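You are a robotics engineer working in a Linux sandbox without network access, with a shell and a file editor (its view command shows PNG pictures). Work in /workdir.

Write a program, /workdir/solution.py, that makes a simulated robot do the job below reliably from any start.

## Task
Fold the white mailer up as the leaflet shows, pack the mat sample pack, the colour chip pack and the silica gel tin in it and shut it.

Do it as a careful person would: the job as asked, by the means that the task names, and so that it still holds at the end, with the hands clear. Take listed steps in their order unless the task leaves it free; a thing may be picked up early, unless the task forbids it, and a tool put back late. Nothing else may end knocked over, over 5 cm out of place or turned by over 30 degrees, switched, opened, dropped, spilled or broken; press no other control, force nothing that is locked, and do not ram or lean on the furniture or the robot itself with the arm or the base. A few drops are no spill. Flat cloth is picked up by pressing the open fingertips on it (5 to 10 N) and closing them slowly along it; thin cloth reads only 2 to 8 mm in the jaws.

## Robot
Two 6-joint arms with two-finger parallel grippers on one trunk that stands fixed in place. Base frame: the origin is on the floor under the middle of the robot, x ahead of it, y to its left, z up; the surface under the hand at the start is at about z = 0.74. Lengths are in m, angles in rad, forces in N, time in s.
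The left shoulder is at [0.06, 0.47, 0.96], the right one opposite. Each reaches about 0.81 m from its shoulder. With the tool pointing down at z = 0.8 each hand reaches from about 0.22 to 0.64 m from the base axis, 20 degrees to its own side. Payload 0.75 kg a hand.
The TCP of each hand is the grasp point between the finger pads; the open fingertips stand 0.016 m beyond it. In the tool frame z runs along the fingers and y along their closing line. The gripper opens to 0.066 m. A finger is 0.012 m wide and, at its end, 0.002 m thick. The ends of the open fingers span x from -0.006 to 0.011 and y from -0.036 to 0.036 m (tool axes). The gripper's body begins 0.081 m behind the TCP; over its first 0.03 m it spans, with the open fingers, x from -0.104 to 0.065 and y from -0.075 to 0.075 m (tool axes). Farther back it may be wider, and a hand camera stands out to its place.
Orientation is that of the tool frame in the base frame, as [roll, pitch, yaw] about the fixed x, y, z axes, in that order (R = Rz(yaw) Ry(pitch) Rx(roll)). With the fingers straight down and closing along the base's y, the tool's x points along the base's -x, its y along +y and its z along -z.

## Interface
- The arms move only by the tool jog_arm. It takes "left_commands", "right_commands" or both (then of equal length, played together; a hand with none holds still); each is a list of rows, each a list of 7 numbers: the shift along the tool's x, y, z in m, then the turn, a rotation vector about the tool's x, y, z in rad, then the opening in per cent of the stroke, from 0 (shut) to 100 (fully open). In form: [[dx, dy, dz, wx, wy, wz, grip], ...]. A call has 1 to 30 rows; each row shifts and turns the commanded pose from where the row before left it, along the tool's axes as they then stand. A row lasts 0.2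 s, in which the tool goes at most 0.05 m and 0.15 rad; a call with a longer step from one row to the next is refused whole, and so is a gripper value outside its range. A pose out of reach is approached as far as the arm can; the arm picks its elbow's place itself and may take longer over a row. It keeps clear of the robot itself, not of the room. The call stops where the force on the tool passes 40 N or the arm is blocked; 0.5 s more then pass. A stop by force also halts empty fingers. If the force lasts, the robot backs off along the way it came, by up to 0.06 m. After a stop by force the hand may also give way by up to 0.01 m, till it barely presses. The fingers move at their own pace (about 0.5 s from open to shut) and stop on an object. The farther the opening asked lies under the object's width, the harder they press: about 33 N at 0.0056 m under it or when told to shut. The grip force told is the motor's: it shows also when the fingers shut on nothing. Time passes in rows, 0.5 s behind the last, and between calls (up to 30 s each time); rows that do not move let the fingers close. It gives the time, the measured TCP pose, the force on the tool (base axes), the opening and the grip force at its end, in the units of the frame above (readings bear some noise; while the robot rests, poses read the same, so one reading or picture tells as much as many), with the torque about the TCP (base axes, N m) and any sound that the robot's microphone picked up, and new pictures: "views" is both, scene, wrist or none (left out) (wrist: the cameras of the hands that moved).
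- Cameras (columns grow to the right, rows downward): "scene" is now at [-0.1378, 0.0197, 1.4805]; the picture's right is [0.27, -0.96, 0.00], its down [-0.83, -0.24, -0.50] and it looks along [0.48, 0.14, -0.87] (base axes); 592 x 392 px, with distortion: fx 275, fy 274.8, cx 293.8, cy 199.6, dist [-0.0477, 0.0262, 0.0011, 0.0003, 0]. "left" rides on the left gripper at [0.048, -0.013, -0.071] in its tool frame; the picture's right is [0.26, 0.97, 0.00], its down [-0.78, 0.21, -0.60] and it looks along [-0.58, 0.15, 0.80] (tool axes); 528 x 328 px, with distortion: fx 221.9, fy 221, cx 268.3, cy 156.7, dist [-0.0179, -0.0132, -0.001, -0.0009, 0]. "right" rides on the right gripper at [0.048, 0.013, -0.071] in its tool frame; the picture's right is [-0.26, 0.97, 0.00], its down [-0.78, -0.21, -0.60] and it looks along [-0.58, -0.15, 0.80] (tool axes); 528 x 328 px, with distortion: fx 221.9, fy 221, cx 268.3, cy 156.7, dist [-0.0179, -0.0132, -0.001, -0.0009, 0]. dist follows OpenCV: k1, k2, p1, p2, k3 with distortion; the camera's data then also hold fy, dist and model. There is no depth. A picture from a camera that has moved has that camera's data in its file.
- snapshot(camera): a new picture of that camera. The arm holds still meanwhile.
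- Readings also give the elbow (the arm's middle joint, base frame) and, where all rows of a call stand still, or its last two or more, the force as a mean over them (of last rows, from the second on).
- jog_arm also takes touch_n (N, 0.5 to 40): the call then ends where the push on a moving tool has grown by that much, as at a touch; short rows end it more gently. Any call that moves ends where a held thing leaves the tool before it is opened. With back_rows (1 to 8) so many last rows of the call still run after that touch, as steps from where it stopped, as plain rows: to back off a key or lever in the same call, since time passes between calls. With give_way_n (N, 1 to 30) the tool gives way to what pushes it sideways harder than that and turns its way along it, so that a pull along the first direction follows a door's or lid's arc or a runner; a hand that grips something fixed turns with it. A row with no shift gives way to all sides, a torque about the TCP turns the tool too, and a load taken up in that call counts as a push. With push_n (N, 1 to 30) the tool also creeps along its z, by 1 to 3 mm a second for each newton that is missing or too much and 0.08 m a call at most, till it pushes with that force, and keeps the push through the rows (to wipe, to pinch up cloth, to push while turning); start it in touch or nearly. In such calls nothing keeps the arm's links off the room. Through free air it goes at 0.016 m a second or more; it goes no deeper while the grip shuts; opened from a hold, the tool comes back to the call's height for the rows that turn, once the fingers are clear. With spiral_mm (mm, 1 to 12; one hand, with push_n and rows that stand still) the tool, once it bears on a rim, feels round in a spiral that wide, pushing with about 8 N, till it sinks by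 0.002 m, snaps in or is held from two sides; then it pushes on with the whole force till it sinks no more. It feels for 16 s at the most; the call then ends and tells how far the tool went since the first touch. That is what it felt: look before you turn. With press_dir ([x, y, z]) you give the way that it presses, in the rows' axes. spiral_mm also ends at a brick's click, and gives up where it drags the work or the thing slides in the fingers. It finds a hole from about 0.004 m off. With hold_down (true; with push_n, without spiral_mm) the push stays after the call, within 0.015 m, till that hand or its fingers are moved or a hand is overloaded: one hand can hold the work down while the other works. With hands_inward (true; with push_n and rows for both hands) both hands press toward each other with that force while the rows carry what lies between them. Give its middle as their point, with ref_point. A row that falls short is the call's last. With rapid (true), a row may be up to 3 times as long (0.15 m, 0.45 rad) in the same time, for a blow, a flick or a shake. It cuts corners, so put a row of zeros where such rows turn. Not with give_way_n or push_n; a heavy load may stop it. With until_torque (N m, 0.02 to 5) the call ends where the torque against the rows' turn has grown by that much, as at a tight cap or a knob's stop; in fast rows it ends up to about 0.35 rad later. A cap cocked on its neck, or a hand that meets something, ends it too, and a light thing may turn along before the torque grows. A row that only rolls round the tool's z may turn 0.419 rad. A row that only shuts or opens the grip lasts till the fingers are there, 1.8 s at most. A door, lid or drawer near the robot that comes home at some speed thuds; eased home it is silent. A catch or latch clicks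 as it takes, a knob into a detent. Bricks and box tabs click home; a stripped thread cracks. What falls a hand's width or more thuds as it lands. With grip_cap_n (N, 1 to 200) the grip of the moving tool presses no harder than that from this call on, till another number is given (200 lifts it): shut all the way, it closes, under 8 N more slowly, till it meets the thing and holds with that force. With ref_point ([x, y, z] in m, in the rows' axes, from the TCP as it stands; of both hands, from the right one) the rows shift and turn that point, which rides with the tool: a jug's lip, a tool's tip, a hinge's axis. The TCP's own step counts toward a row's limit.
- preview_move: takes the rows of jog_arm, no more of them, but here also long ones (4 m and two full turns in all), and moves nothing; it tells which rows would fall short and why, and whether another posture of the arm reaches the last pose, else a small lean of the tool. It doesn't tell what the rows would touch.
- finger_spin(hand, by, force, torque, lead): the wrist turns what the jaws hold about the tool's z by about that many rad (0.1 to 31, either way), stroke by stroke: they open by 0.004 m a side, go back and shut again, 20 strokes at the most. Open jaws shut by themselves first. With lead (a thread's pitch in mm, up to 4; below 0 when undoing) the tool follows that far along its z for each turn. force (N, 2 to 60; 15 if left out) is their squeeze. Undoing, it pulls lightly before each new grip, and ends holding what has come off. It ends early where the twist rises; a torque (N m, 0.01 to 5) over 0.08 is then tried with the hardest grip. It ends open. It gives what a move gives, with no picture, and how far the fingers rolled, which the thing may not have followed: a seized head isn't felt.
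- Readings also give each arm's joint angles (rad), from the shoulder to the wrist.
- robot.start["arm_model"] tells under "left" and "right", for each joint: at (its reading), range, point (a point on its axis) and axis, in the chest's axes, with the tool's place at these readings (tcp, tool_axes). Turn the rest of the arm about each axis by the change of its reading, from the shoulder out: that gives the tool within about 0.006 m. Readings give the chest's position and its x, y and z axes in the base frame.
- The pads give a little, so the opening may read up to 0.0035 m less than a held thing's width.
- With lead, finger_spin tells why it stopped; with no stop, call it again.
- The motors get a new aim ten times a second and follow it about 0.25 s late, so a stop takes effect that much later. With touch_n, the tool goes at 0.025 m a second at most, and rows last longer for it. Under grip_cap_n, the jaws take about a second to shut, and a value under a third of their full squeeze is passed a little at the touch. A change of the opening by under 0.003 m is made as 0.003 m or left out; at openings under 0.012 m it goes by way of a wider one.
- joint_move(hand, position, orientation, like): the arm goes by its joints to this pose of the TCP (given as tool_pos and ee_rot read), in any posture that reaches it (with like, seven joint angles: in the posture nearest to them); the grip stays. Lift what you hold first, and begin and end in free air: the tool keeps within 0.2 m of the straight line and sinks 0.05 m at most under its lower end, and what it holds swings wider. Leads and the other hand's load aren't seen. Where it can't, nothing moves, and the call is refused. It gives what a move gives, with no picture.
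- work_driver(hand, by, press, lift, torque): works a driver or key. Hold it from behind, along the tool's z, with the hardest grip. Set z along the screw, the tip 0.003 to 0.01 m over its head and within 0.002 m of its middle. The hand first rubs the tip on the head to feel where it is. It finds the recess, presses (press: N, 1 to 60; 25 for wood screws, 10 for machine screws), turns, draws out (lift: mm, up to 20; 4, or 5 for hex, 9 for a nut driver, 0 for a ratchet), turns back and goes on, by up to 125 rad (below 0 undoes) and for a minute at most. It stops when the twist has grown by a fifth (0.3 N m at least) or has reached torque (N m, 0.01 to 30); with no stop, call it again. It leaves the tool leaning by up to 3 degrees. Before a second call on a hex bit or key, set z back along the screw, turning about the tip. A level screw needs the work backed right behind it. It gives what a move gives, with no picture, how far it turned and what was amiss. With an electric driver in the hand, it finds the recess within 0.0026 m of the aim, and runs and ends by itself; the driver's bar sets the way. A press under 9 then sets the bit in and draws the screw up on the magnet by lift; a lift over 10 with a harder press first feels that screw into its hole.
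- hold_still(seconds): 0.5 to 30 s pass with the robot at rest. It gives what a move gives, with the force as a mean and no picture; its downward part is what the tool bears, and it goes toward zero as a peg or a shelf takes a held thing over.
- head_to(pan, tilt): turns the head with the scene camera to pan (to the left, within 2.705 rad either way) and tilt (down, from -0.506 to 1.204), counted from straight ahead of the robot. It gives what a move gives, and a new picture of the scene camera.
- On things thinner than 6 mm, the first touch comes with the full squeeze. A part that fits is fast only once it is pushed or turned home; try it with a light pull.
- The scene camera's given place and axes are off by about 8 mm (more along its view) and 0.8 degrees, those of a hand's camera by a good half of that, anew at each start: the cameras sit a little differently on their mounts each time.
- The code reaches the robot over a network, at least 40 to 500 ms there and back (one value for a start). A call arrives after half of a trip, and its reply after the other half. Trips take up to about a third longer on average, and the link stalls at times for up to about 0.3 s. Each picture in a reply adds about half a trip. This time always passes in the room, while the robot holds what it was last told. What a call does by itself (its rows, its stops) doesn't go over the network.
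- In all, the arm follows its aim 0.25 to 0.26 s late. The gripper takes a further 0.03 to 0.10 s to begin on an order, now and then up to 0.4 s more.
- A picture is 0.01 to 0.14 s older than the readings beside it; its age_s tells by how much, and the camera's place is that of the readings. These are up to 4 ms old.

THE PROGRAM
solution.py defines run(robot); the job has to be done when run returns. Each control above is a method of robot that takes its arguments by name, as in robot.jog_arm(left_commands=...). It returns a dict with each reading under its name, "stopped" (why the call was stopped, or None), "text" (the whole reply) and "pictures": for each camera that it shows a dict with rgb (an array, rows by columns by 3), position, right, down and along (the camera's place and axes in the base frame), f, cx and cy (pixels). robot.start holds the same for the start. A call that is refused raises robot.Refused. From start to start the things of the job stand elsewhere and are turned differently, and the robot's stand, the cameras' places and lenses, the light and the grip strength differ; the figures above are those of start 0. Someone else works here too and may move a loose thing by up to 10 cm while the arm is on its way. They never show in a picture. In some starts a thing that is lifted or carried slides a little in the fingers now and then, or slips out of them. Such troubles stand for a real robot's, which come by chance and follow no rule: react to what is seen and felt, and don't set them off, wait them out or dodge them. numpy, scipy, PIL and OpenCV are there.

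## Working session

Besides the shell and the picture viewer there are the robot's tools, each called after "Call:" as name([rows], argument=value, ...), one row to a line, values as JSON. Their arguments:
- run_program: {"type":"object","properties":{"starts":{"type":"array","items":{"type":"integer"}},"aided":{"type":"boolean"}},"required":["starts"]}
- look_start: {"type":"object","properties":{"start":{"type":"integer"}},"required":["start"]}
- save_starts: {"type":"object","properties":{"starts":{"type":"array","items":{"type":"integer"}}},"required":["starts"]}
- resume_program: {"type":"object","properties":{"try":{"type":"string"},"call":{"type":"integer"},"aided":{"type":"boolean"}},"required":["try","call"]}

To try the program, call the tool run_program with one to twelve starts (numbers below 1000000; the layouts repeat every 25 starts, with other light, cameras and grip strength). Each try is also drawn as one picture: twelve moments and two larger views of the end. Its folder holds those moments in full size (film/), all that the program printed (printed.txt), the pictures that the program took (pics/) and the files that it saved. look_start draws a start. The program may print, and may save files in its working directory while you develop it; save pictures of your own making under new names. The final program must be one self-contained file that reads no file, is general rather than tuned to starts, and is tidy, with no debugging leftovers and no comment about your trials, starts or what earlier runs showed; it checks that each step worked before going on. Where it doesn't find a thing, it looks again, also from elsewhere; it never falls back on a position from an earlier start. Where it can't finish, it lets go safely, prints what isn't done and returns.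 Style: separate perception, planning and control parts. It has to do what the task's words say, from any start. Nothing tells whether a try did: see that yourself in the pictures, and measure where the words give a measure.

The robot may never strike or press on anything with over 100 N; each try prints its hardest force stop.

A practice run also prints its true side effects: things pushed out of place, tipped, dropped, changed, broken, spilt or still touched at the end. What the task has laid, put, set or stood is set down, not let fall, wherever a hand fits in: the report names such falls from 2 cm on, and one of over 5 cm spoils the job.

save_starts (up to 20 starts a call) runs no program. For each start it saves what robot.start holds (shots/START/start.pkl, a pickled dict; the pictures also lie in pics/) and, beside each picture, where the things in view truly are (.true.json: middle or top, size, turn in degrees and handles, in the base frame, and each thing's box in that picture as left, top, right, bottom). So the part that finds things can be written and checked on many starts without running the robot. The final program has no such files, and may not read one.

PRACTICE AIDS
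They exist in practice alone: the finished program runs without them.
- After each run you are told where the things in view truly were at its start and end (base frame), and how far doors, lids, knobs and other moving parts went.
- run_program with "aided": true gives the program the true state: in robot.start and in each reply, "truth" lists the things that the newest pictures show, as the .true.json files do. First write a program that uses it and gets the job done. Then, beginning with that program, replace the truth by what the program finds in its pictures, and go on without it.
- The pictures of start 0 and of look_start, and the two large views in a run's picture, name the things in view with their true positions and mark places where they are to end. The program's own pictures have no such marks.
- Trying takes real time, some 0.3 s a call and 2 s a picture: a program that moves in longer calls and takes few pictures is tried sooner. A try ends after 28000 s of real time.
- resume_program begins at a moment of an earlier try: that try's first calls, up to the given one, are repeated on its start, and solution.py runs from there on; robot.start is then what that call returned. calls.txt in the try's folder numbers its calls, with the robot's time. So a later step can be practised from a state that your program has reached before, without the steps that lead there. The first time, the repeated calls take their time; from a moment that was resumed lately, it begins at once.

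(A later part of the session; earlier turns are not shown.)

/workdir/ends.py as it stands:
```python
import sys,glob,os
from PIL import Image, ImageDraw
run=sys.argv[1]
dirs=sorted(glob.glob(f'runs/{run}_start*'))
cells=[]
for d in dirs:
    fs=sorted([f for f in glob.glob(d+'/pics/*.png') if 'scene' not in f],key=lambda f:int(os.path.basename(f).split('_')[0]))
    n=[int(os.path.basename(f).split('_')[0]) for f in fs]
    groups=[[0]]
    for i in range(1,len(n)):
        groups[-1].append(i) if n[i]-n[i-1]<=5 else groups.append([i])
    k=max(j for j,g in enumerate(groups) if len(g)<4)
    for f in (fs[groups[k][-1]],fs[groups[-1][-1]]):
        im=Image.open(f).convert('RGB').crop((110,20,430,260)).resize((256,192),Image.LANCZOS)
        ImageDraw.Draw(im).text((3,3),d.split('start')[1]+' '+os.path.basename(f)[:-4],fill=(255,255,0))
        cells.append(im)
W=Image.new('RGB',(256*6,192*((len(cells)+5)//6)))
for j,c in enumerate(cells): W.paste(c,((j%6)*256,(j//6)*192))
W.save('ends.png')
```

Call:
run_program(starts=[624,601,603,605,607,610,612,614,616,618,620,622], aided=false)

```text
start 624: the program ran to its end; ended at 1976 s after 1087 calls; force stops 0; side effects: none; picture: runs/144_start624/film.png
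truly, at the start (base frame, m): white mailer middle [0.331, 0.057, 0.741], turned -92.0 degrees; mat sample pack middle [0.515, -0.262, 0.748], turned 73.0 degrees; white mailer inside top [0.335, 0.057, 0.743], turned -92.0 degrees; colour chip pack middle [0.494, 0.244, 0.748], turned 26.0 degrees; silica gel tin middle [0.415, 0.365, 0.748], turned 150.0 degrees; white mailer left inner wall middle [0.339, 0.253, 0.741], turned to 0.0 degrees (shut 90.0, open 0.0); white mailer right outer wall middle [0.326, -0.072, 0.741], turned to -0.0 degrees (shut 90.0, open 0.0); white mailer left wall top middle [0.338, 0.22, 0.741], turned to 0.0 degrees (shut 90.0, open 0.0); white mailer right back ear middle [0.408, -0.064, 0.741], turned to 0.0 degrees (shut 90.0, open 0.0); white mailer right wall top middle [0.324, -0.106, 0.741], turned to 0.0 degrees (shut 90.0, open 0.0); white mailer left back ear middle [0.418, 0.171, 0.741], turned to 0.0 degrees (shut 90.0, open 0.0); white mailer right inner wall middle [0.323, -0.139, 0.741], turned to 0.0 degrees (shut 90.0, open 0.0); white mailer left outer wall middle [0.337, 0.186, 0.741], turned to -0.0 degrees (shut 90.0, open 0.0); white mailer right front ear middle [0.245, -0.058, 0.741], turned to -0.0 degrees (shut 90.0, open 0.0); white mailer back wall middle [0.414, 0.053, 0.741], turned to -0.0 degrees (shut 90.0, open 0.0); white mailer left lid wing middle [0.5, 0.159, 0.741], turned to 0.0 degrees (shut 90.0, open 0.0)
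truly, at the end (base frame, m): white mailer right wall top middle [0.424, -0.113, 0.802], turned to 92.1 degrees (shut 90.0, open 0.0); white mailer right inner wall middle [0.424, -0.109, 0.772], turned to 87.3 degrees (shut 90.0, open 0.0); white mailer left wall top middle [0.423, 0.078, 0.803], turned to 86.1 degrees (shut 90.0, open 0.0); white mailer left front ear middle [0.394, 0.078, 0.771], turned to 89.4 degrees (shut 90.0, open 0.0); white mailer left outer wall middle [0.423, 0.081, 0.772], turned to 89.6 degrees (shut 90.0, open 0.0); white mailer left inner wall middle [0.423, 0.074, 0.773], turned to 93.3 degrees (shut 90.0, open 0.0); white mailer left lid wing middle [0.425, 0.07, 0.778], turned to 88.9 degrees (shut 90.0, open 0.0)
truly, parts that move: white mailer left inner wall turns from 90 (shut) to 0 (open) degrees: 0 at the start, 0 to 111.8 on the way, 93.3 at the end; white mailer right outer wall turns from 90 (shut) to 0 (open) degrees: -0 at the start, -0.1 to 90.4 on the way, 89.6 at the end; white mailer left wall top turns from 90 (shut) to 0 (open) degrees: 0 at the start, -0.3 to 94.3 on the way, 86.1 at the end; white mailer right back ear turns from 90 (shut) to 0 (open) degrees: 0 at the start, -34 to 139.4 on the way, 89.5 at the end; white mailer right wall top turns from 90 (shut) to 0 (open) degrees: 0 at the start, -0.2 to 98.5 on the way, 92.1 at the end; white mailer left back ear turns from 90 (shut) to 0 (open) degrees: 0 at the start, -34 to 135.9 on the way, 89.5 at the end; white mailer right inner wall turns from 90 (shut) to 0 (open) degrees: 0 at the start, 0 to 106.8 on the way, 87.3 at the end; white mailer left outer wall turns from 90 (shut) to 0 (open) degrees: -0 at the start, -0.2 to 91.3 on the way, 89.6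 at the end
Could not set aside the colour chip pack: the colour chip pack is not where it was.
The mailer is packed and shut.

start 601: the program ran to its end; ended at 2114 s after 1190 calls; force stops 1, the hardest at 40 N; side effects: none; picture: runs/144_start601/film.png
truly, at the start (base frame, m): white mailer middle [0.471, 0.023, 0.741], turned 69.0 degrees; mat sample pack middle [0.342, -0.341, 0.748], turned -159.0 degrees; white mailer inside top [0.467, 0.024, 0.743], turned 69.0 degrees; colour chip pack middle [0.38, 0.337, 0.748], turned 89.0 degrees; silica gel tin middle [0.606, 0.306, 0.748], turned -153.0 degrees; white mailer left back ear middle [0.353, -0.058, 0.741], turned to 0.0 degrees (shut 90.0, open 0.0); white mailer left wall top middle [0.413, -0.129, 0.741], turned to 0.0 degrees (shut 90.0, open 0.0); white mailer left inner wall middle [0.402, -0.16, 0.741], turned to 0.0 degrees (shut 90.0, open 0.0); white mailer left outer wall middle [0.425, -0.098, 0.741], turned to -0.0 degrees (shut 90.0, open 0.0); white mailer left lid wing middle [0.278, -0.021, 0.741], turned to 0.0 degrees (shut 90.0, open 0.0); white mailer right lid wing middle [0.356, 0.184, 0.741], turned to 0.0 degrees (shut 90.0, open 0.0); white mailer lid middle [0.317, 0.081, 0.741], turned to -0.0 degrees (shut 90.0, open 0.0); white mailer tuck flap middle [0.245, 0.109, 0.741], turned to -0.0 degrees (shut 90.0, open 0.0); white mailer back wall middle [0.393, 0.052, 0.741], turned to -0.0 degrees (shut 90.0, open 0.0); white mailer left front ear middle [0.506, -0.116, 0.741], turned to -0.0 degrees (shut 90.0, open 0.0); white mailer right back ear middle [0.437, 0.162, 0.741], turned to 0.0 degrees (shut 90.0, open 0.0)
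truly, at the end (base frame, m): white mailer right wall top middle [0.43, -0.108, 0.803], turned to 80.9 degrees (shut 90.0, open 0.0); white mailer right outer wall middle [0.43, -0.112, 0.772], turned to 89.6 degrees (shut 90.0, open 0.0); white mailer right inner wall middle [0.429, -0.105, 0.774], turned to 98.3 degrees (shut 90.0, open 0.0); white mailer left wall top middle [0.422, 0.082, 0.803], turned to 83.2 degrees (shut 90.0, open 0.0); white mailer left outer wall middle [0.421, 0.085, 0.772], turned to 89.6 degrees (shut 90.0, open 0.0); white mailer left inner wall middle [0.422, 0.078, 0.773], turned to 96.1 degrees (shut 90.0, open 0.0); white mailer left lid wing middle [0.423, 0.074, 0.778], turned to 89.0 degrees (shut 90.0, open 0.0)
truly, parts that move: white mailer left back ear turns from 90 (shut) to 0 (open) degrees: 0 at the start, -27.8 to 140.4 on the way, 89.5 at the end; white mailer left wall top turns from 90 (shut) to 0 (open) degrees: 0 at the start, 0 to 98.2 on the way, 83.2 at the end; white mailer left inner wall turns from 90 (shut) to 0 (open) degrees: 0 at the start, -0.1 to 109.5 on the way, 96.1 at the end; white mailer left outer wall turns from 90 (shut) to 0 (open) degrees: -0 at the start, -0.2 to 90.7 on the way, 89.6 at the end; white mailer left lid wing turns from 90 (shut) to 0 (open) degrees: 0 at the start, 0 to 97.7 on the way, 89 at the end; white mailer right lid wing turns from 90 (shut) to 0 (open) degrees: 0 at the start, 0 to 97.1 on the way, 89 at the end; white mailer lid turns from 90 (shut) to 0 (open) degrees: -0 at the start, -61.4 to 91.4 on the way, 91.4 at the end; white mailer tuck flap turns from 90 (shut) to 0 (open) degrees: -0 at the start, -0 to 117.9 on the way, 88.2 at the end
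Could not set aside the colour chip pack: a move ended early: stopped in row 15 (left hand): the held thing left the tool; the commanded pose is now the measured one.
Could not slide the mailer to its place: a move ended early: stopped in row 19 (left hand): the force on the tool passed its limit at 40 N (the readings are from after the stop); the commanded pose is now the measured one.
Could not pack the colour chip pack: a move ended early: stopped in row 13 (left hand): the held thing left the tool; the commanded pose is now the measured one.
The mailer is packed and shut.

start 603: the program ran to its end; ended at 2344 s after 1146 calls; force stops 0; side effects: none; picture: runs/144_start603/film.png
truly, at the start (base frame, m): white mailer middle [0.395, 0.149, 0.741], turned 96.0 degrees; mat sample pack middle [0.427, -0.337, 0.748], turned 158.0 degrees; white mailer inside top [0.391, 0.149, 0.743], turned 96.0 degrees; colour chip pack middle [0.317, 0.409, 0.748], turned -133.0 degrees; silica gel tin middle [0.507, 0.401, 0.748], turned 135.0 degrees; white mailer left inner wall middle [0.415, -0.046, 0.741], turned to 0.0 degrees (shut 90.0, open 0.0); white mailer left back ear middle [0.326, 0.023, 0.741], turned to 0.0 degrees (shut 90.0, open 0.0); white mailer left wall top middle [0.412, -0.013, 0.741], turned to 0.0 degrees (shut 90.0, open 0.0); white mailer left outer wall middle [0.408, 0.021, 0.741], turned to -0.0 degrees (shut 90.0, open 0.0); white mailer left lid wing middle [0.243, 0.023, 0.741], turned to 0.0 degrees (shut 90.0, open 0.0); white mailer left front ear middle [0.488, 0.04, 0.741], turned to -0.0 degrees (shut 90.0, open 0.0); white mailer back wall middle [0.312, 0.141, 0.741], turned to -0.0 degrees (shut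 90.0, open 0.0); white mailer lid middle [0.231, 0.132, 0.741], turned to -0.0 degrees (shut 90.0, open 0.0); white mailer right inner wall middle [0.375, 0.344, 0.741], turned to 0.0 degrees (shut 90.0, open 0.0); white mailer right wall top middle [0.378, 0.311, 0.741], turned to 0.0 degrees (shut 90.0, open 0.0); white mailer right front ear middle [0.464, 0.275, 0.741], turned to -0.0 degrees (shut 90.0, open 0.0)
truly, at the end (base frame, m): white mailer left wall top middle [0.415, 0.095, 0.803], turned to 90.4 degrees (shut 90.0, open 0.0); white mailer right wall top middle [0.419, -0.095, 0.802], turned to 93.1 degrees (shut 90.0, open 0.0); white mailer left front ear middle [0.386, 0.095, 0.771], turned to 89.4 degrees (shut 90.0, open 0.0); white mailer left outer wall middle [0.415, 0.099, 0.772], turned to 89.5 degrees (shut 90.0, open 0.0); white mailer right outer wall middle [0.419, -0.098, 0.772], turned to 89.6 degrees (shut 90.0, open 0.0); white mailer left inner wall middle [0.415, 0.092, 0.772], turned to 89.0 degrees (shut 90.0, open 0.0); white mailer right inner wall middle [0.419, -0.091, 0.772], turned to 86.2 degrees (shut 90.0, open 0.0); white mailer left lid wing middle [0.417, 0.088, 0.778], turned to 88.9 degrees (shut 90.0, open 0.0)
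truly, parts that move: white mailer left inner wall turns from 90 (shut) to 0 (open) degrees: 0 at the start, 0 to 110.6 on the way, 89 at the end; white mailer left back ear turns from 90 (shut) to 0 (open) degrees: 0 at the start, -27.5 to 139.4 on the way, 89.5 at the end; white mailer left wall top turns from 90 (shut) to 0 (open) degrees: 0 at the start, 0 to 97.4 on the way, 90.4 at the end; white mailer left outer wall turns from 90 (shut) to 0 (open) degrees: -0 at the start, -0.2 to 91.3 on the way, 89.5 at the end; white mailer left lid wing turns from 90 (shut) to 0 (open) degrees: 0 at the start, -0.4 to 96.7 on the way, 88.9 at the end; white mailer left front ear turns from 90 (shut) to 0 (open) degrees: -0 at the start, -22.6 to 129.6 on the way, 89.4 at the end; white mailer back wall turns from 90 (shut) to 0 (open) degrees: -0 at the start, -0.4 to 147.5 on the way, 91.2 at the end; white mailer lid turns from 90 (shut) to 0 (open) degrees: -0 at the start, -61.8 to 91.4 on the way, 91.4 at the end
The mailer is packed and shut.

start 605: the program ran to its end; ended at 2041 s after 1162 calls; force stops 0; side effects: none; picture: runs/144_start605/film.png
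truly, at the start (base frame, m): white mailer middle [0.268, 0.029, 0.741], turned -99.0 degrees; mat sample pack middle [0.519, -0.276, 0.748], turned 151.0 degrees; white mailer inside top [0.272, 0.029, 0.743], turned -99.0 degrees; colour chip pack middle [0.528, 0.235, 0.748], turned 35.0 degrees; silica gel tin middle [0.358, 0.313, 0.748], turned -143.0 degrees; white mailer right back ear middle [0.33, -0.1, 0.741], turned to 0.0 degrees (shut 90.0, open 0.0); white mailer right lid wing middle [0.413, -0.104, 0.741], turned to 0.0 degrees (shut 90.0, open 0.0); white mailer back wall middle [0.35, 0.016, 0.741], turned to -0.0 degrees (shut 90.0, open 0.0); white mailer lid middle [0.43, 0.004, 0.741], turned to -0.0 degrees (shut 90.0, open 0.0); white mailer right outer wall middle [0.248, -0.098, 0.741], turned to -0.0 degrees (shut 90.0, open 0.0); white mailer right wall top middle [0.242, -0.132, 0.741], turned to 0.0 degrees (shut 90.0, open 0.0); white mailer right inner wall middle [0.237, -0.164, 0.741], turned to 0.0 degrees (shut 90.0, open 0.0); white mailer tuck flap middle [0.507, -0.008, 0.741], turned to -0.0 degrees (shut 90.0, open 0.0); white mailer left back ear middle [0.367, 0.133, 0.741], turned to 0.0 degrees (shut 90.0, open 0.0); white mailer left lid wing middle [0.447, 0.112, 0.741], turned to 0.0 degrees (shut 90.0, open 0.0); white mailer left inner wall middle [0.298, 0.223, 0.741], turned to 0.0 degrees (shut 90.0, open 0.0)
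truly, at the end (base frame, m): white mailer right wall top middle [0.412, -0.103, 0.802], turned to 93.3 degrees (shut 90.0, open 0.0); white mailer right inner wall middle [0.413, -0.099, 0.772], turned to 86.0 degrees (shut 90.0, open 0.0); white mailer left wall top middle [0.421, 0.087, 0.802], turned to 90.6 degrees (shut 90.0, open 0.0); white mailer left front ear middle [0.392, 0.089, 0.771], turned to 89.4 degrees (shut 90.0, open 0.0); white mailer left outer wall middle [0.422, 0.091, 0.772], turned to 89.5 degrees (shut 90.0, open 0.0); white mailer left lid wing middle [0.422, 0.08, 0.778], turned to 89.0 degrees (shut 90.0, open 0.0)
truly, parts that move: white mailer right back ear turns from 90 (shut) to 0 (open) degrees: 0 at the start, -25.5 to 135.3 on the way, 89.5 at the end; white mailer right lid wing turns from 90 (shut) to 0 (open) degrees: 0 at the start, 0 to 96.1 on the way, 89 at the end; white mailer back wall turns from 90 (shut) to 0 (open) degrees: -0 at the start, -0.3 to 146.9 on the way, 91.1 at the end; white mailer lid turns from 90 (shut) to 0 (open) degrees: -0 at the start, -61 to 91.5 on the way, 91.5 at the end; white mailer right outer wall turns from 90 (shut) to 0 (open) degrees: -0 at the start, -0.2 to 90.4 on the way, 89.6 at the end; white mailer right wall top turns from 90 (shut) to 0 (open) degrees: 0 at the start, 0 to 98.4 on the way, 93.3 at the end; white mailer right inner wall turns from 90 (shut) to 0 (open) degrees: 0 at the start, 0 to 107.7 on the way, 86 at the end; white mailer tuck flap turns from 90 (shut) to 0 (open) degrees: -0 at the start, -0 to 117.1 on the way, 88.1 at the end
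The mailer is packed and shut.

start 607: the program ran to its end; ended at 2218 s after 1118 calls; force stops 0; side effects: none; picture: runs/144_start607/film.png
truly, at the start (base frame, m): white mailer middle [0.354, 0.041, 0.741], turned -92.0 degrees; mat sample pack middle [0.621, -0.254, 0.748], turned 118.0 degrees; white mailer inside top [0.358, 0.041, 0.743], turned -92.0 degrees; colour chip pack middle [0.417, 0.331, 0.748], turned -97.0 degrees; silica gel tin middle [0.554, 0.305, 0.748], turned -56.0 degrees; white mailer left wall top middle [0.359, 0.204, 0.741], turned to 0.0 degrees (shut 90.0, open 0.0); white mailer left inner wall middle [0.36, 0.237, 0.741], turned to 0.0 degrees (shut 90.0, open 0.0); white mailer left outer wall middle [0.358, 0.17, 0.741], turned to -0.0 degrees (shut 90.0, open 0.0); white mailer left front ear middle [0.276, 0.161, 0.741], turned to -0.0 degrees (shut 90.0, open 0.0); white mailer left back ear middle [0.439, 0.156, 0.741], turned to 0.0 degrees (shut 90.0, open 0.0); white mailer left lid wing middle [0.522, 0.145, 0.741], turned to 0.0 degrees (shut 90.0, open 0.0); white mailer front wall middle [0.272, 0.043, 0.741], turned to -0.0 degrees (shut 90.0, open 0.0); white mailer back wall middle [0.438, 0.038, 0.741], turned to -0.0 degrees (shut 90.0, open 0.0); white mailer lid middle [0.519, 0.036, 0.741], turned to -0.0 degrees (shut 90.0, open 0.0); white mailer right front ear middle [0.269, -0.075, 0.741], turned to -0.0 degrees (shut 90.0, open 0.0); white mailer right outer wall middle [0.351, -0.088, 0.741], turned to -0.0 degrees (shut 90.0, open 0.0)
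truly, at the end (base frame, m): white mailer left wall top middle [0.411, 0.102, 0.803], turned to 87.7 degrees (shut 90.0, open 0.0); white mailer right wall top middle [0.414, -0.089, 0.802], turned to 92.6 degrees (shut 90.0, open 0.0); white mailer left front ear middle [0.381, 0.101, 0.771], turned to 89.4 degrees (shut 90.0, open 0.0); white mailer left outer wall middle [0.411, 0.105, 0.772], turned to 89.5 degrees (shut 90.0, open 0.0); white mailer right outer wall middle [0.414, -0.092, 0.772], turned to 89.6 degrees (shut 90.0, open 0.0); white mailer left inner wall middle [0.411, 0.098, 0.773], turned to 91.7 degrees (shut 90.0, open 0.0); white mailer left lid wing middle [0.412, 0.094, 0.778], turned to 88.9 degrees (shut 90.0, open 0.0); white mailer right inner wall middle [0.414, -0.085, 0.772], turned to 86.8 degrees (shut 90.0, open 0.0)
truly, parts that move: white mailer left wall top turns from 90 (shut) to 0 (open) degrees: 0 at the start, -0.1 to 97.6 on the way, 87.7 at the end; white mailer left inner wall turns from 90 (shut) to 0 (open) degrees: 0 at the start, 0 to 111.2 on the way, 91.7 at the end; white mailer left outer wall turns from 90 (shut) to 0 (open) degrees: -0 at the start, -0.2 to 90.5 on the way, 89.5 at the end; white mailer left front ear turns from 90 (shut) to 0 (open) degrees: -0 at the start, -26.6 to 134.6 on the way, 89.4 at the end; white mailer left back ear turns from 90 (shut) to 0 (open) degrees: 0 at the start, -30.1 to 138.4 on the way, 89.5 at the end; white mailer left lid wing turns from 90 (shut) to 0 (open) degrees: 0 at the start, 0 to 96 on the way, 88.9 at the end; white mailer front wall turns from 90 (shut) to 0 (open) degrees: -0 at the start, -0 to 145.9 on the way, 89.2 at the end; white mailer back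 wall turns from 90 (shut) to 0 (open) degrees: -0 at the start, -0.3 to 148.7 on the way, 91.2 at the end
Could not set aside the mat sample pack: the mat sample pack cannot be gripped where it lies.
The mailer is packed and shut.

start 610: the program ran to its end; ended at 2226 s after 1111 calls; force stops 0; side effects: none; picture: runs/144_start610/film.png
truly, at the start (base frame, m): white mailer middle [0.311, -0.034, 0.741], turned -94.0 degrees; mat sample pack middle [0.466, -0.268, 0.748], turned -172.0 degrees; white mailer inside top [0.315, -0.034, 0.743], turned -94.0 degrees; colour chip pack middle [0.396, 0.365, 0.748], turned 145.0 degrees; silica gel tin middle [0.528, 0.152, 0.748], turned -104.0 degrees; white mailer left inner wall middle [0.326, 0.162, 0.741], turned to 0.0 degrees (shut 90.0, open 0.0); white mailer left wall top middle [0.323, 0.129, 0.741], turned to 0.0 degrees (shut 90.0, open 0.0); white mailer left outer wall middle [0.321, 0.095, 0.741], turned to -0.0 degrees (shut 90.0, open 0.0); white mailer left back ear middle [0.401, 0.078, 0.741], turned to 0.0 degrees (shut 90.0, open 0.0); white mailer left front ear middle [0.238, 0.09, 0.741], turned to -0.0 degrees (shut 90.0, open 0.0); white mailer right outer wall middle [0.301, -0.162, 0.741], turned to -0.0 degrees (shut 90.0, open 0.0); white mailer right front ear middle [0.22, -0.145, 0.741], turned to -0.0 degrees (shut 90.0, open 0.0); white mailer front wall middle [0.228, -0.027, 0.741], turned to -0.0 degrees (shut 90.0, open 0.0); white mailer left lid wing middle [0.483, 0.063, 0.741], turned to 0.0 degrees (shut 90.0, open 0.0); white mailer right wall top middle [0.298, -0.196, 0.741], turned to 0.0 degrees (shut 90.0, open 0.0); white mailer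 right back ear middle [0.383, -0.158, 0.741], turned to 0.0 degrees (shut 90.0, open 0.0)
truly, at the end (base frame, m): white mailer right wall top middle [0.43, -0.104, 0.802], turned to 93.1 degrees (shut 90.0, open 0.0); white mailer right outer wall middle [0.43, -0.108, 0.772], turned to 89.6 degrees (shut 90.0, open 0.0); white mailer left wall top middle [0.418, 0.086, 0.802], turned to 91.2 degrees (shut 90.0, open 0.0); white mailer right inner wall middle [0.43, -0.1, 0.772], turned to 86.2 degrees (shut 90.0, open 0.0); white mailer left front ear middle [0.388, 0.084, 0.771], turned to 89.4 degrees (shut 90.0, open 0.0); white mailer left outer wall middle [0.418, 0.089, 0.772], turned to 89.5 degrees (shut 90.0, open 0.0); white mailer left inner wall middle [0.418, 0.082, 0.772], turned to 88.2 degrees (shut 90.0, open 0.0); white mailer left lid wing middle [0.42, 0.078, 0.778], turned to 89.0 degrees (shut 90.0, open 0.0)
truly, parts that move: white mailer left inner wall turns from 90 (shut) to 0 (open) degrees: 0 at the start, 0 to 110.2 on the way, 88.2 at the end; white mailer left wall top turns from 90 (shut) to 0 (open) degrees: 0 at the start, -0.1 to 97.5 on the way, 91.2 at the end; white mailer left outer wall turns from 90 (shut) to 0 (open) degrees: -0 at the start, -0.2 to 90.7 on the way, 89.5 at the end; white mailer left back ear turns from 90 (shut) to 0 (open) degrees: 0 at the start, -27.8 to 130.1 on the way, 89.5 at the end; white mailer left front ear turns from 90 (shut) to 0 (open) degrees: -0 at the start, -20.8 to 128.3 on the way, 89.4 at the end; white mailer right outer wall turns from 90 (shut) to 0 (open) degrees: -0 at the start, -0.2 to 90.4 on the way, 89.6 at the end; white mailer right front ear turns from 90 (shut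) to 0 (open) degrees: -0 at the start, -20.8 to 135.4 on the way, 89.4 at the end; white mailer front wall turns from 90 (shut) to 0 (open) degrees: -0 at the start, -0 to 143.8 on the way, 89.2 at the end
The mailer is packed and shut.

start 612: the program ran to its end; ended at 2078 s after 1092 calls; force stops 0; side effects: none; picture: runs/144_start612/film.png
truly, at the start (base frame, m): white mailer middle [0.364, -0.024, 0.741], turned -20.0 degrees; mat sample pack middle [0.386, -0.34, 0.748], turned -8.0 degrees; white mailer inside top [0.365, -0.021, 0.743], turned -20.0 degrees; colour chip pack middle [0.227, 0.161, 0.748], turned 173.0 degrees; silica gel tin middle [0.252, 0.241, 0.748], turned -155.0 degrees; white mailer right front ear middle [0.447, -0.141, 0.741], turned to -0.0 degrees (shut 90.0, open 0.0); white mailer front wall middle [0.335, -0.102, 0.741], turned to 0.0 degrees (shut 90.0, open 0.0); white mailer left lid wing middle [0.317, 0.168, 0.741], turned to 0.0 degrees (shut 90.0, open 0.0); white mailer lid middle [0.42, 0.13, 0.741], turned to -0.0 degrees (shut 90.0, open 0.0); white mailer tuck flap middle [0.446, 0.203, 0.741], turned to -0.0 degrees (shut 90.0, open 0.0); white mailer left back ear middle [0.28, 0.093, 0.741], turned to 0.0 degrees (shut 90.0, open 0.0); white mailer back wall middle [0.392, 0.054, 0.741], turned to -0.0 degrees (shut 90.0, open 0.0); white mailer right outer wall middle [0.485, -0.068, 0.741], turned to -0.0 degrees (shut 90.0, open 0.0); white mailer right wall top middle [0.517, -0.08, 0.741], turned to 0.0 degrees (shut 90.0, open 0.0); white mailer left front ear middle [0.225, -0.061, 0.741], turned to -0.0 degrees (shut 90.0, open 0.0); white mailer right lid wing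 middle [0.522, 0.093, 0.741], turned to 0.0 degrees (shut 90.0, open 0.0)
truly, at the end (base frame, m): white mailer right wall top middle [0.417, -0.101, 0.802], turned to 93.4 degrees (shut 90.0, open 0.0); white mailer left wall top middle [0.405, 0.089, 0.803], turned to 90.4 degrees (shut 90.0, open 0.0); white mailer right outer wall middle [0.417, -0.104, 0.772], turned to 89.6 degrees (shut 90.0, open 0.0); white mailer left front ear middle [0.375, 0.087, 0.771], turned to 89.4 degrees (shut 90.0, open 0.0); white mailer right inner wall middle [0.416, -0.097, 0.772], turned to 85.9 degrees (shut 90.0, open 0.0); white mailer left outer wall middle [0.405, 0.093, 0.772], turned to 89.5 degrees (shut 90.0, open 0.0); white mailer left lid wing middle [0.407, 0.082, 0.778], turned to 88.9 degrees (shut 90.0, open 0.0)
truly, parts that move: white mailer right front ear turns from 90 (shut) to 0 (open) degrees: -0 at the start, -23.8 to 138 on the way, 89.5 at the end; white mailer front wall turns from 90 (shut) to 0 (open) degrees: 0 at the start, 0 to 144.9 on the way, 89.2 at the end; white mailer left lid wing turns from 90 (shut) to 0 (open) degrees: 0 at the start, 0 to 96.6 on the way, 88.9 at the end; white mailer lid turns from 90 (shut) to 0 (open) degrees: -0 at the start, -63.7 to 91.5 on the way, 91.5 at the end; white mailer tuck flap turns from 90 (shut) to 0 (open) degrees: -0 at the start, -0 to 116.5 on the way, 88.1 at the end; white mailer left back ear turns from 90 (shut) to 0 (open) degrees: 0 at the start, -27.8 to 141.9 on the way, 89.5 at the end; white mailer back wall turns from 90 (shut) to 0 (open) degrees: -0 at the start, -0.3 to 148.1 on the way, 91.1 at the end; white mailer right outer wall turns from 90 (shut) to 0 (open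) degrees: -0 at the start, -0.1 to 90.4 on the way, 89.6 at the end
The mailer is packed and shut.

start 614: the program ran to its end; ended at 2173 s after 1120 calls; force stops 0; side effects: none; picture: runs/144_start614/film.png
truly, at the start (base frame, m): white mailer middle [0.374, 0.02, 0.741], turned -101.0 degrees; mat sample pack middle [0.541, -0.278, 0.748], turned -102.0 degrees; white mailer inside top [0.378, 0.019, 0.743], turned -101.0 degrees; colour chip pack middle [0.347, 0.344, 0.748], turned 88.0 degrees; silica gel tin middle [0.512, 0.252, 0.748], turned 140.0 degrees; white mailer right outer wall middle [0.349, -0.106, 0.741], turned to -0.0 degrees (shut 90.0, open 0.0); white mailer right wall top middle [0.343, -0.14, 0.741], turned to 0.0 degrees (shut 90.0, open 0.0); white mailer right front ear middle [0.272, -0.08, 0.741], turned to -0.0 degrees (shut 90.0, open 0.0); white mailer right inner wall middle [0.337, -0.172, 0.741], turned to 0.0 degrees (shut 90.0, open 0.0); white mailer right back ear middle [0.432, -0.111, 0.741], turned to 0.0 degrees (shut 90.0, open 0.0); white mailer front wall middle [0.293, 0.036, 0.741], turned to -0.0 degrees (shut 90.0, open 0.0); white mailer back wall middle [0.456, 0.004, 0.741], turned to -0.0 degrees (shut 90.0, open 0.0); white mailer left wall top middle [0.405, 0.18, 0.741], turned to 0.0 degrees (shut 90.0, open 0.0); white mailer left inner wall middle [0.412, 0.213, 0.741], turned to 0.0 degrees (shut 90.0, open 0.0); white mailer left outer wall middle [0.399, 0.147, 0.741], turned to -0.0 degrees (shut 90.0, open 0.0); white mailer left front ear middle [0.317, 0.152, 0.741], turned to -0.0 degrees (shut 90.0, open 0.0)
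truly, at the end (base frame, m): white mailer right wall top middle [0.409, -0.106, 0.802], turned to 93.3 degrees (shut 90.0, open 0.0); white mailer right inner wall middle [0.409, -0.102, 0.772], turned to 86.1 degrees (shut 90.0, open 0.0); white mailer left wall top middle [0.415, 0.085, 0.803], turned to 87.0 degrees (shut 90.0, open 0.0); white mailer left front ear middle [0.385, 0.085, 0.771], turned to 89.4 degrees (shut 90.0, open 0.0); white mailer left outer wall middle [0.415, 0.088, 0.772], turned to 89.6 degrees (shut 90.0, open 0.0); white mailer left inner wall middle [0.414, 0.081, 0.773], turned to 92.3 degrees (shut 90.0, open 0.0); white mailer left lid wing middle [0.416, 0.077, 0.778], turned to 88.9 degrees (shut 90.0, open 0.0)
truly, parts that move: white mailer right outer wall turns from 90 (shut) to 0 (open) degrees: -0 at the start, -0.1 to 90.4 on the way, 89.6 at the end; white mailer right wall top turns from 90 (shut) to 0 (open) degrees: 0 at the start, -0.1 to 98.4 on the way, 93.3 at the end; white mailer right front ear turns from 90 (shut) to 0 (open) degrees: -0 at the start, -38.9 to 136.3 on the way, 89.5 at the end; white mailer right inner wall turns from 90 (shut) to 0 (open) degrees: 0 at the start, 0 to 107.6 on the way, 86.1 at the end; white mailer right back ear turns from 90 (shut) to 0 (open) degrees: 0 at the start, -33.5 to 137.8 on the way, 89.5 at the end; white mailer front wall turns from 90 (shut) to 0 (open) degrees: -0 at the start, -0 to 149.5 on the way, 89.2 at the end; white mailer back wall turns from 90 (shut) to 0 (open) degrees: -0 at the start, -0.4 to 149.4 on the way, 91.1 at the end; white mailer left wall top turns from 90 (shut) to 0 (open) degrees: 0 at the start, -0.3 to 98 on the way, 87 at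 the end
The mailer is packed and shut.

start 616: the program ran to its end; ended at 2466 s after 1225 calls; force stops 2, the hardest at 40 N; side effects: none; picture: runs/144_start616/film.png
truly, at the start (base frame, m): white mailer middle [0.43, -0.067, 0.741], turned 120.0 degrees; mat sample pack middle [0.508, -0.347, 0.748], turned 46.0 degrees; white mailer inside top [0.426, -0.069, 0.743], turned 120.0 degrees; colour chip pack middle [0.353, 0.383, 0.748], turned -41.0 degrees; silica gel tin middle [0.471, 0.176, 0.748], turned -32.0 degrees; white mailer back wall middle [0.358, -0.108, 0.741], turned to -0.0 degrees (shut 90.0, open 0.0); white mailer lid middle [0.288, -0.149, 0.741], turned to -0.0 degrees (shut 90.0, open 0.0); white mailer left lid wing middle [0.343, -0.244, 0.741], turned to 0.0 degrees (shut 90.0, open 0.0); white mailer left back ear middle [0.419, -0.21, 0.741], turned to 0.0 degrees (shut 90.0, open 0.0); white mailer right lid wing middle [0.232, -0.055, 0.741], turned to 0.0 degrees (shut 90.0, open 0.0); white mailer tuck flap middle [0.22, -0.188, 0.741], turned to -0.0 degrees (shut 90.0, open 0.0); white mailer right back ear middle [0.3, -0.006, 0.741], turned to 0.0 degrees (shut 90.0, open 0.0); white mailer left outer wall middle [0.495, -0.178, 0.741], turned to -0.0 degrees (shut 90.0, open 0.0); white mailer right outer wall middle [0.365, 0.045, 0.741], turned to -0.0 degrees (shut 90.0, open 0.0); white mailer right inner wall middle [0.331, 0.103, 0.741], turned to 0.0 degrees (shut 90.0, open 0.0); white mailer right wall top middle [0.348, 0.074, 0.741], turned to 0.0 degrees (shut 90.0, open 0.0)
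truly, at the end (base frame, m): white mailer right wall top middle [0.423, -0.113, 0.803], turned to 88.1 degrees (shut 90.0, open 0.0); white mailer right inner wall middle [0.423, -0.109, 0.773], turned to 91.3 degrees (shut 90.0, open 0.0); white mailer left wall top middle [0.423, 0.078, 0.803], turned to 87.5 degrees (shut 90.0, open 0.0); white mailer left front ear middle [0.393, 0.078, 0.771], turned to 89.4 degrees (shut 90.0, open 0.0); white mailer left outer wall middle [0.423, 0.081, 0.772], turned to 89.5 degrees (shut 90.0, open 0.0); white mailer left inner wall middle [0.423, 0.074, 0.773], turned to 91.8 degrees (shut 90.0, open 0.0); white mailer left lid wing middle [0.424, 0.07, 0.778], turned to 88.9 degrees (shut 90.0, open 0.0)
truly, parts that move: white mailer back wall turns from 90 (shut) to 0 (open) degrees: -0 at the start, -0.3 to 148.1 on the way, 91.2 at the end; white mailer lid turns from 90 (shut) to 0 (open) degrees: -0 at the start, -62.5 to 91.4 on the way, 91.4 at the end; white mailer left lid wing turns from 90 (shut) to 0 (open) degrees: 0 at the start, -0.4 to 95.7 on the way, 88.9 at the end; white mailer left back ear turns from 90 (shut) to 0 (open) degrees: 0 at the start, -27.8 to 142.2 on the way, 89.5 at the end; white mailer right lid wing turns from 90 (shut) to 0 (open) degrees: 0 at the start, 0 to 97.2 on the way, 88.9 at the end; white mailer tuck flap turns from 90 (shut) to 0 (open) degrees: -0 at the start, -0 to 125.6 on the way, 88.1 at the end; white mailer right back ear turns from 90 (shut) to 0 (open) degrees: 0 at the start, -27.8 to 137.8 on the way, 89.5 at the end; white mailer left outer wall turns from 90 (shut) to 0 (open) degrees: -0 at the start, -0.2 to 90.4 on the way, 89.5 at the end
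Could not slide the mailer to its place: a move ended early: stopped in row 10 (right hand): the force on the tool passed its limit at 40 N (the readings are from after the stop); the commanded pose is now the measured one.
Could not raise the front wall: a move ended early: stopped in row 1 (left hand): the force on the tool passed its limit at 40 N (the readings are from after the stop); the commanded pose is now the measured one.
The mailer is packed and shut.

start 618: the program ran to its end; ended at 2137 s after 1107 calls; force stops 0; side effects: none; picture: runs/144_start618/film.png
truly, at the start (base frame, m): white mailer middle [0.352, 0.003, 0.741], turned -94.0 degrees; mat sample pack middle [0.623, -0.295, 0.748], turned 3.0 degrees; white mailer inside top [0.356, 0.003, 0.743], turned -94.0 degrees; colour chip pack middle [0.281, 0.351, 0.748], turned 123.0 degrees; silica gel tin middle [0.416, 0.298, 0.748], turned 15.0 degrees; white mailer right outer wall middle [0.342, -0.125, 0.741], turned to -0.0 degrees (shut 90.0, open 0.0); white mailer right wall top middle [0.34, -0.159, 0.741], turned to 0.0 degrees (shut 90.0, open 0.0); white mailer right front ear middle [0.262, -0.108, 0.741], turned to -0.0 degrees (shut 90.0, open 0.0); white mailer right back ear middle [0.424, -0.12, 0.741], turned to 0.0 degrees (shut 90.0, open 0.0); white mailer front wall middle [0.269, 0.009, 0.741], turned to 0.0 degrees (shut 90.0, open 0.0); white mailer back wall middle [0.435, -0.003, 0.741], turned to -0.0 degrees (shut 90.0, open 0.0); white mailer right inner wall middle [0.337, -0.192, 0.741], turned to 0.0 degrees (shut 90.0, open 0.0); white mailer right lid wing middle [0.508, -0.118, 0.741], turned to 0.0 degrees (shut 90.0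, open 0.0); white mailer lid middle [0.516, -0.009, 0.741], turned to -0.0 degrees (shut 90.0, open 0.0); white mailer left front ear middle [0.279, 0.127, 0.741], turned to -0.0 degrees (shut 90.0, open 0.0); white mailer left wall top middle [0.364, 0.166, 0.741], turned to 0.0 degrees (shut 90.0, open 0.0)
truly, at the end (base frame, m): white mailer right wall top middle [0.433, -0.097, 0.803], turned to 84.4 degrees (shut 90.0, open 0.0); white mailer left wall top middle [0.418, 0.093, 0.802], turned to 91.6 degrees (shut 90.0, open 0.0); white mailer right outer wall middle [0.433, -0.101, 0.772], turned to 89.6 degrees (shut 90.0, open 0.0); white mailer left front ear middle [0.388, 0.09, 0.771], turned to 89.4 degrees (shut 90.0, open 0.0); white mailer right inner wall middle [0.432, -0.093, 0.773], turned to 95.0 degrees (shut 90.0, open 0.0); white mailer left outer wall middle [0.418, 0.096, 0.772], turned to 89.6 degrees (shut 90.0, open 0.0); white mailer left inner wall middle [0.418, 0.089, 0.772], turned to 87.7 degrees (shut 90.0, open 0.0); white mailer left lid wing middle [0.42, 0.085, 0.778], turned to 88.9 degrees (shut 90.0, open 0.0)
truly, parts that move: white mailer right outer wall turns from 90 (shut) to 0 (open) degrees: -0 at the start, -0.1 to 90.4 on the way, 89.6 at the end; white mailer right wall top turns from 90 (shut) to 0 (open) degrees: 0 at the start, -0.2 to 98.4 on the way, 84.4 at the end; white mailer right front ear turns from 90 (shut) to 0 (open) degrees: -0 at the start, -19.8 to 139.4 on the way, 89.5 at the end; white mailer right back ear turns from 90 (shut) to 0 (open) degrees: 0 at the start, -27.8 to 140.6 on the way, 89.5 at the end; white mailer front wall turns from 90 (shut) to 0 (open) degrees: 0 at the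 start, 0 to 143.5 on the way, 89.2 at the end; white mailer back wall turns from 90 (shut) to 0 (open) degrees: -0 at the start, -0.3 to 148 on the way, 91.2 at the end; white mailer right inner wall turns from 90 (shut) to 0 (open) degrees: 0 at the start, 0 to 111.4 on the way, 95 at the end; white mailer right lid wing turns from 90 (shut) to 0 (open) degrees: 0 at the start, 0 to 97.5 on the way, 89 at the end
The mailer is packed and shut.

start 620: the program ran to its end; ended at 2232 s after 1243 calls; force stops 0; side effects: none; picture: runs/144_start620/film.png
truly, at the start (base frame, m): white mailer middle [0.287, -0.006, 0.741], turned -82.0 degrees; mat sample pack middle [0.475, -0.277, 0.748], turned 54.0 degrees; white mailer inside top [0.291, -0.005, 0.743], turned -82.0 degrees; colour chip pack middle [0.326, 0.32, 0.748], turned 149.0 degrees; silica gel tin middle [0.436, 0.221, 0.748], turned 26.0 degrees; white mailer right back ear middle [0.383, -0.112, 0.741], turned to 0.0 degrees (shut 90.0, open 0.0); white mailer right outer wall middle [0.304, -0.134, 0.741], turned to -0.0 degrees (shut 90.0, open 0.0); white mailer right wall top middle [0.309, -0.167, 0.741], turned to 0.0 degrees (shut 90.0, open 0.0); white mailer right inner wall middle [0.313, -0.2, 0.741], turned to 0.0 degrees (shut 90.0, open 0.0); white mailer back wall middle [0.369, 0.005, 0.741], turned to -0.0 degrees (shut 90.0, open 0.0); white mailer right front ear middle [0.222, -0.134, 0.741], turned to -0.0 degrees (shut 90.0, open 0.0); white mailer right lid wing middle [0.465, -0.092, 0.741], turned to 0.0 degrees (shut 90.0, open 0.0); white mailer front wall middle [0.205, -0.017, 0.741], turned to -0.0 degrees (shut 90.0, open 0.0); white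 mailer lid middle [0.45, 0.016, 0.741], turned to -0.0 degrees (shut 90.0, open 0.0); white mailer left inner wall middle [0.26, 0.188, 0.741], turned to 0.0 degrees (shut 90.0, open 0.0); white mailer left back ear middle [0.352, 0.122, 0.741], turned to 0.0 degrees (shut 90.0, open 0.0)
truly, at the end (base frame, m): white mailer right wall top middle [0.423, -0.101, 0.802], turned to 91.4 degrees (shut 90.0, open 0.0); white mailer left wall top middle [0.419, 0.089, 0.803], turned to 88.8 degrees (shut 90.0, open 0.0); white mailer left front ear middle [0.389, 0.088, 0.771], turned to 89.4 degrees (shut 90.0, open 0.0); white mailer right inner wall middle [0.423, -0.098, 0.772], turned to 87.9 degrees (shut 90.0, open 0.0); white mailer left outer wall middle [0.419, 0.092, 0.772], turned to 89.5 degrees (shut 90.0, open 0.0); white mailer left inner wall middle [0.419, 0.085, 0.773], turned to 90.6 degrees (shut 90.0, open 0.0); white mailer left lid wing middle [0.42, 0.081, 0.778], turned to 89.0 degrees (shut 90.0, open 0.0)
truly, parts that move: white mailer right back ear turns from 90 (shut) to 0 (open) degrees: 0 at the start, -31.5 to 141.8 on the way, 89.5 at the end; white mailer right outer wall turns from 90 (shut) to 0 (open) degrees: -0 at the start, -0.1 to 90.4 on the way, 89.5 at the end; white mailer right wall top turns from 90 (shut) to 0 (open) degrees: 0 at the start, -0.3 to 98.8 on the way, 91.4 at the end; white mailer right inner wall turns from 90 (shut) to 0 (open) degrees: 0 at the start, 0 to 106.4 on the way, 87.9 at the end; white mailer back wall turns from 90 (shut) to 0 (open) degrees: -0 at the start, -0.3 to 149 on the way, 91.2 at the end; white mailer right front ear turns from 90 (shut) to 0 (open) degrees: -0 at the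 start, -21.1 to 138.2 on the way, 89.4 at the end; white mailer right lid wing turns from 90 (shut) to 0 (open) degrees: 0 at the start, 0 to 97.4 on the way, 89 at the end; white mailer front wall turns from 90 (shut) to 0 (open) degrees: -0 at the start, -0 to 143.9 on the way, 89.2 at the end
Could not raise the back wall: the right hand does not reach all the way.
Could not pack the colour chip pack: a move ended early: out of reach.
The mailer is packed and shut.

start 622: the program ran to its end; ended at 2015 s after 1221 calls; force stops 1, the hardest at 40 N; side effects: none; picture: runs/144_start622/film.png
truly, at the start (base frame, m): white mailer middle [0.365, -0.135, 0.741], turned -84.0 degrees; mat sample pack middle [0.478, -0.423, 0.748], turned -179.0 degrees; white mailer inside top [0.369, -0.135, 0.743], turned -84.0 degrees; colour chip pack middle [0.449, 0.233, 0.748], turned -52.0 degrees; silica gel tin middle [0.603, 0.112, 0.748], turned -112.0 degrees; white mailer left inner wall middle [0.344, 0.06, 0.741], turned to 0.0 degrees (shut 90.0, open 0.0); white mailer left wall top middle [0.348, 0.027, 0.741], turned to 0.0 degrees (shut 90.0, open 0.0); white mailer left outer wall middle [0.352, -0.007, 0.741], turned to -0.0 degrees (shut 90.0, open 0.0); white mailer right outer wall middle [0.379, -0.263, 0.741], turned to -0.0 degrees (shut 90.0, open 0.0); white mailer right wall top middle [0.383, -0.297, 0.741], turned to 0.0 degrees (shut 90.0, open 0.0); white mailer right front ear middle [0.297, -0.261, 0.741], turned to -0.0 degrees (shut 90.0, open 0.0); white mailer right back ear middle [0.459, -0.244, 0.741], turned to 0.0 degrees (shut 90.0, open 0.0); white mailer left front ear middle [0.272, -0.027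, 0.741], turned to -0.0 degrees (shut 90.0, open 0.0); white mailer left back ear middle [0.434, -0.009, 0.741], turned to 0.0 degrees (shut 90.0, open 0.0); white mailer right inner wall middle [0.387, -0.33, 0.741], turned to 0.0 degrees (shut 90.0, open 0.0); white mailer front wall middle [0.283, -0.144, 0.741], turned to -0.0 degrees (shut 90.0, open 0.0)
truly, at the end (base frame, m): white mailer left wall top middle [0.418, 0.125, 0.803], turned to 86.1 degrees (shut 90.0, open 0.0); white mailer left front ear middle [0.388, 0.124, 0.771], turned to 89.4 degrees (shut 90.0, open 0.0); white mailer left outer wall middle [0.418, 0.128, 0.772], turned to 89.6 degrees (shut 90.0, open 0.0); white mailer left inner wall middle [0.418, 0.121, 0.773], turned to 93.3 degrees (shut 90.0, open 0.0); white mailer left lid wing middle [0.42, 0.117, 0.778], turned to 89.0 degrees (shut 90.0, open 0.0); white mailer right wall top middle [0.424, -0.066, 0.802], turned to 93.0 degrees (shut 90.0, open 0.0); white mailer right outer wall middle [0.424, -0.069, 0.772], turned to 89.6 degrees (shut 90.0, open 0.0); white mailer right inner wall middle [0.424, -0.062, 0.772], turned to 86.4 degrees (shut 90.0, open 0.0)
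truly, parts that move: white mailer left inner wall turns from 90 (shut) to 0 (open) degrees: 0 at the start, 0 to 110.5 on the way, 93.3 at the end; white mailer left wall top turns from 90 (shut) to 0 (open) degrees: 0 at the start, -0.1 to 97.3 on the way, 86.1 at the end; white mailer left outer wall turns from 90 (shut) to 0 (open) degrees: -0 at the start, -0.2 to 90.4 on the way, 89.6 at the end; white mailer right outer wall turns from 90 (shut) to 0 (open) degrees: -0 at the start, -0.2 to 90.4 on the way, 89.6 at the end; white mailer right wall top turns from 90 (shut) to 0 (open) degrees: 0 at the start, -0.1 to 98.4 on the way, 93 at the end; white mailer right front ear turns from 90 (shut) to 0 (open) degrees: -0 at the start, -27.9 to 134.5 on the way, 89.4 at the end; white mailer right back ear turns from 90 (shut) to 0 (open) degrees: 0 at the start, -25.9 to 142.8 on the way, 89.5 at the end; white mailer left front ear turns from 90 (shut) to 0 (open) degrees: -0 at the start, -27.9 to 128.7 on the way, 89.4 at the end
Could not raise the front wall: a move ended early: stopped in row 1 (left hand): the force on the tool passed its limit at 40 N (the readings are from after the stop); the commanded pose is now the measured one.
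The mailer is packed and shut.
```

```bash
cd /workdir && python ends.py 144
```

```text
(no output)
```

View /workdir/ends.png

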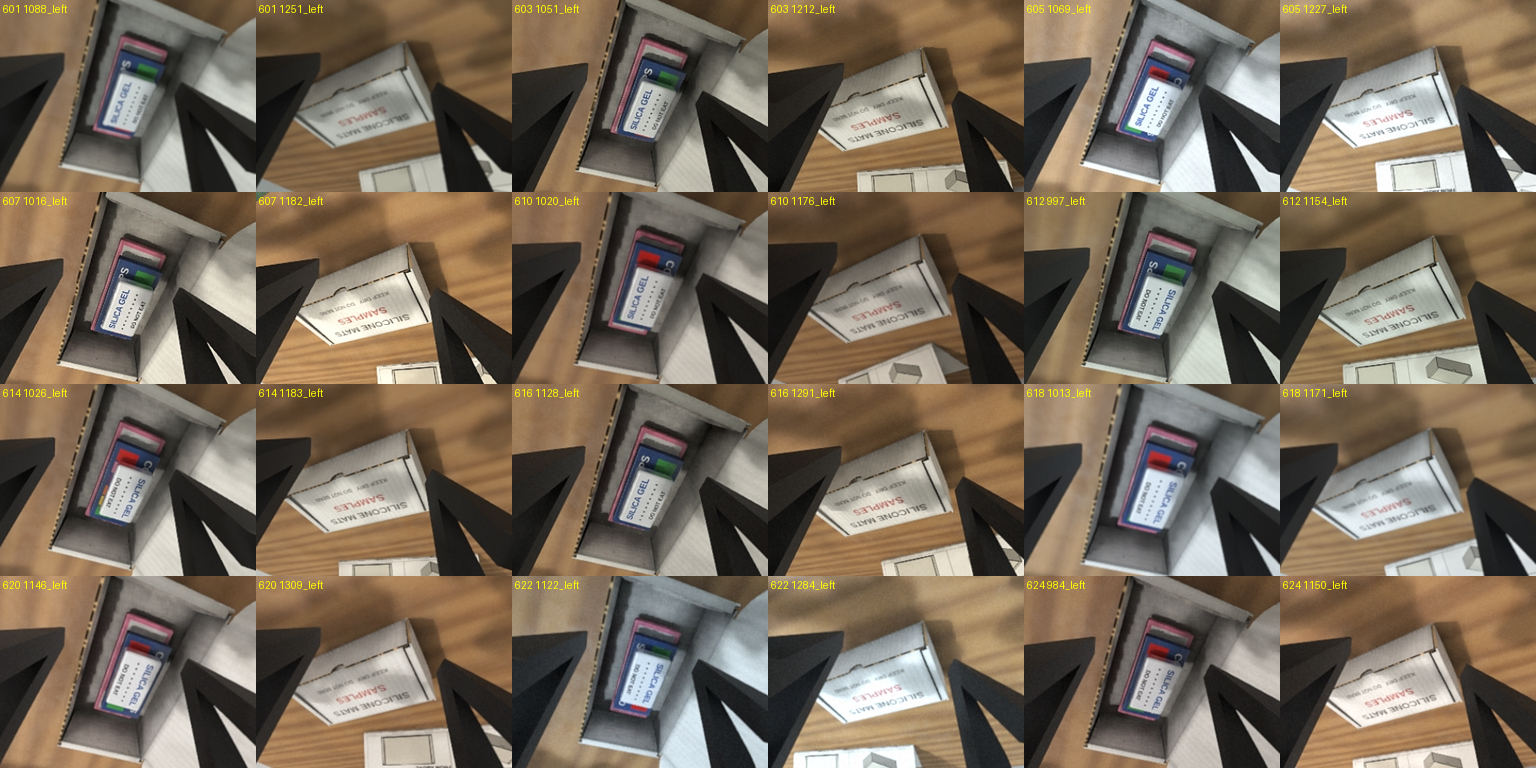

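```bash
cd /workdir && cmp final.py solution.py && echo same && wc -l solution.py && python3 -m py_compile solution.py && echo compiles && grep -n -i -E "open\(|pickle|imwrite|\.save\(|truth|start [0-9]|trial|debug" solution.py | head -20
```

```text
same
2599 solution.py
compiles
```

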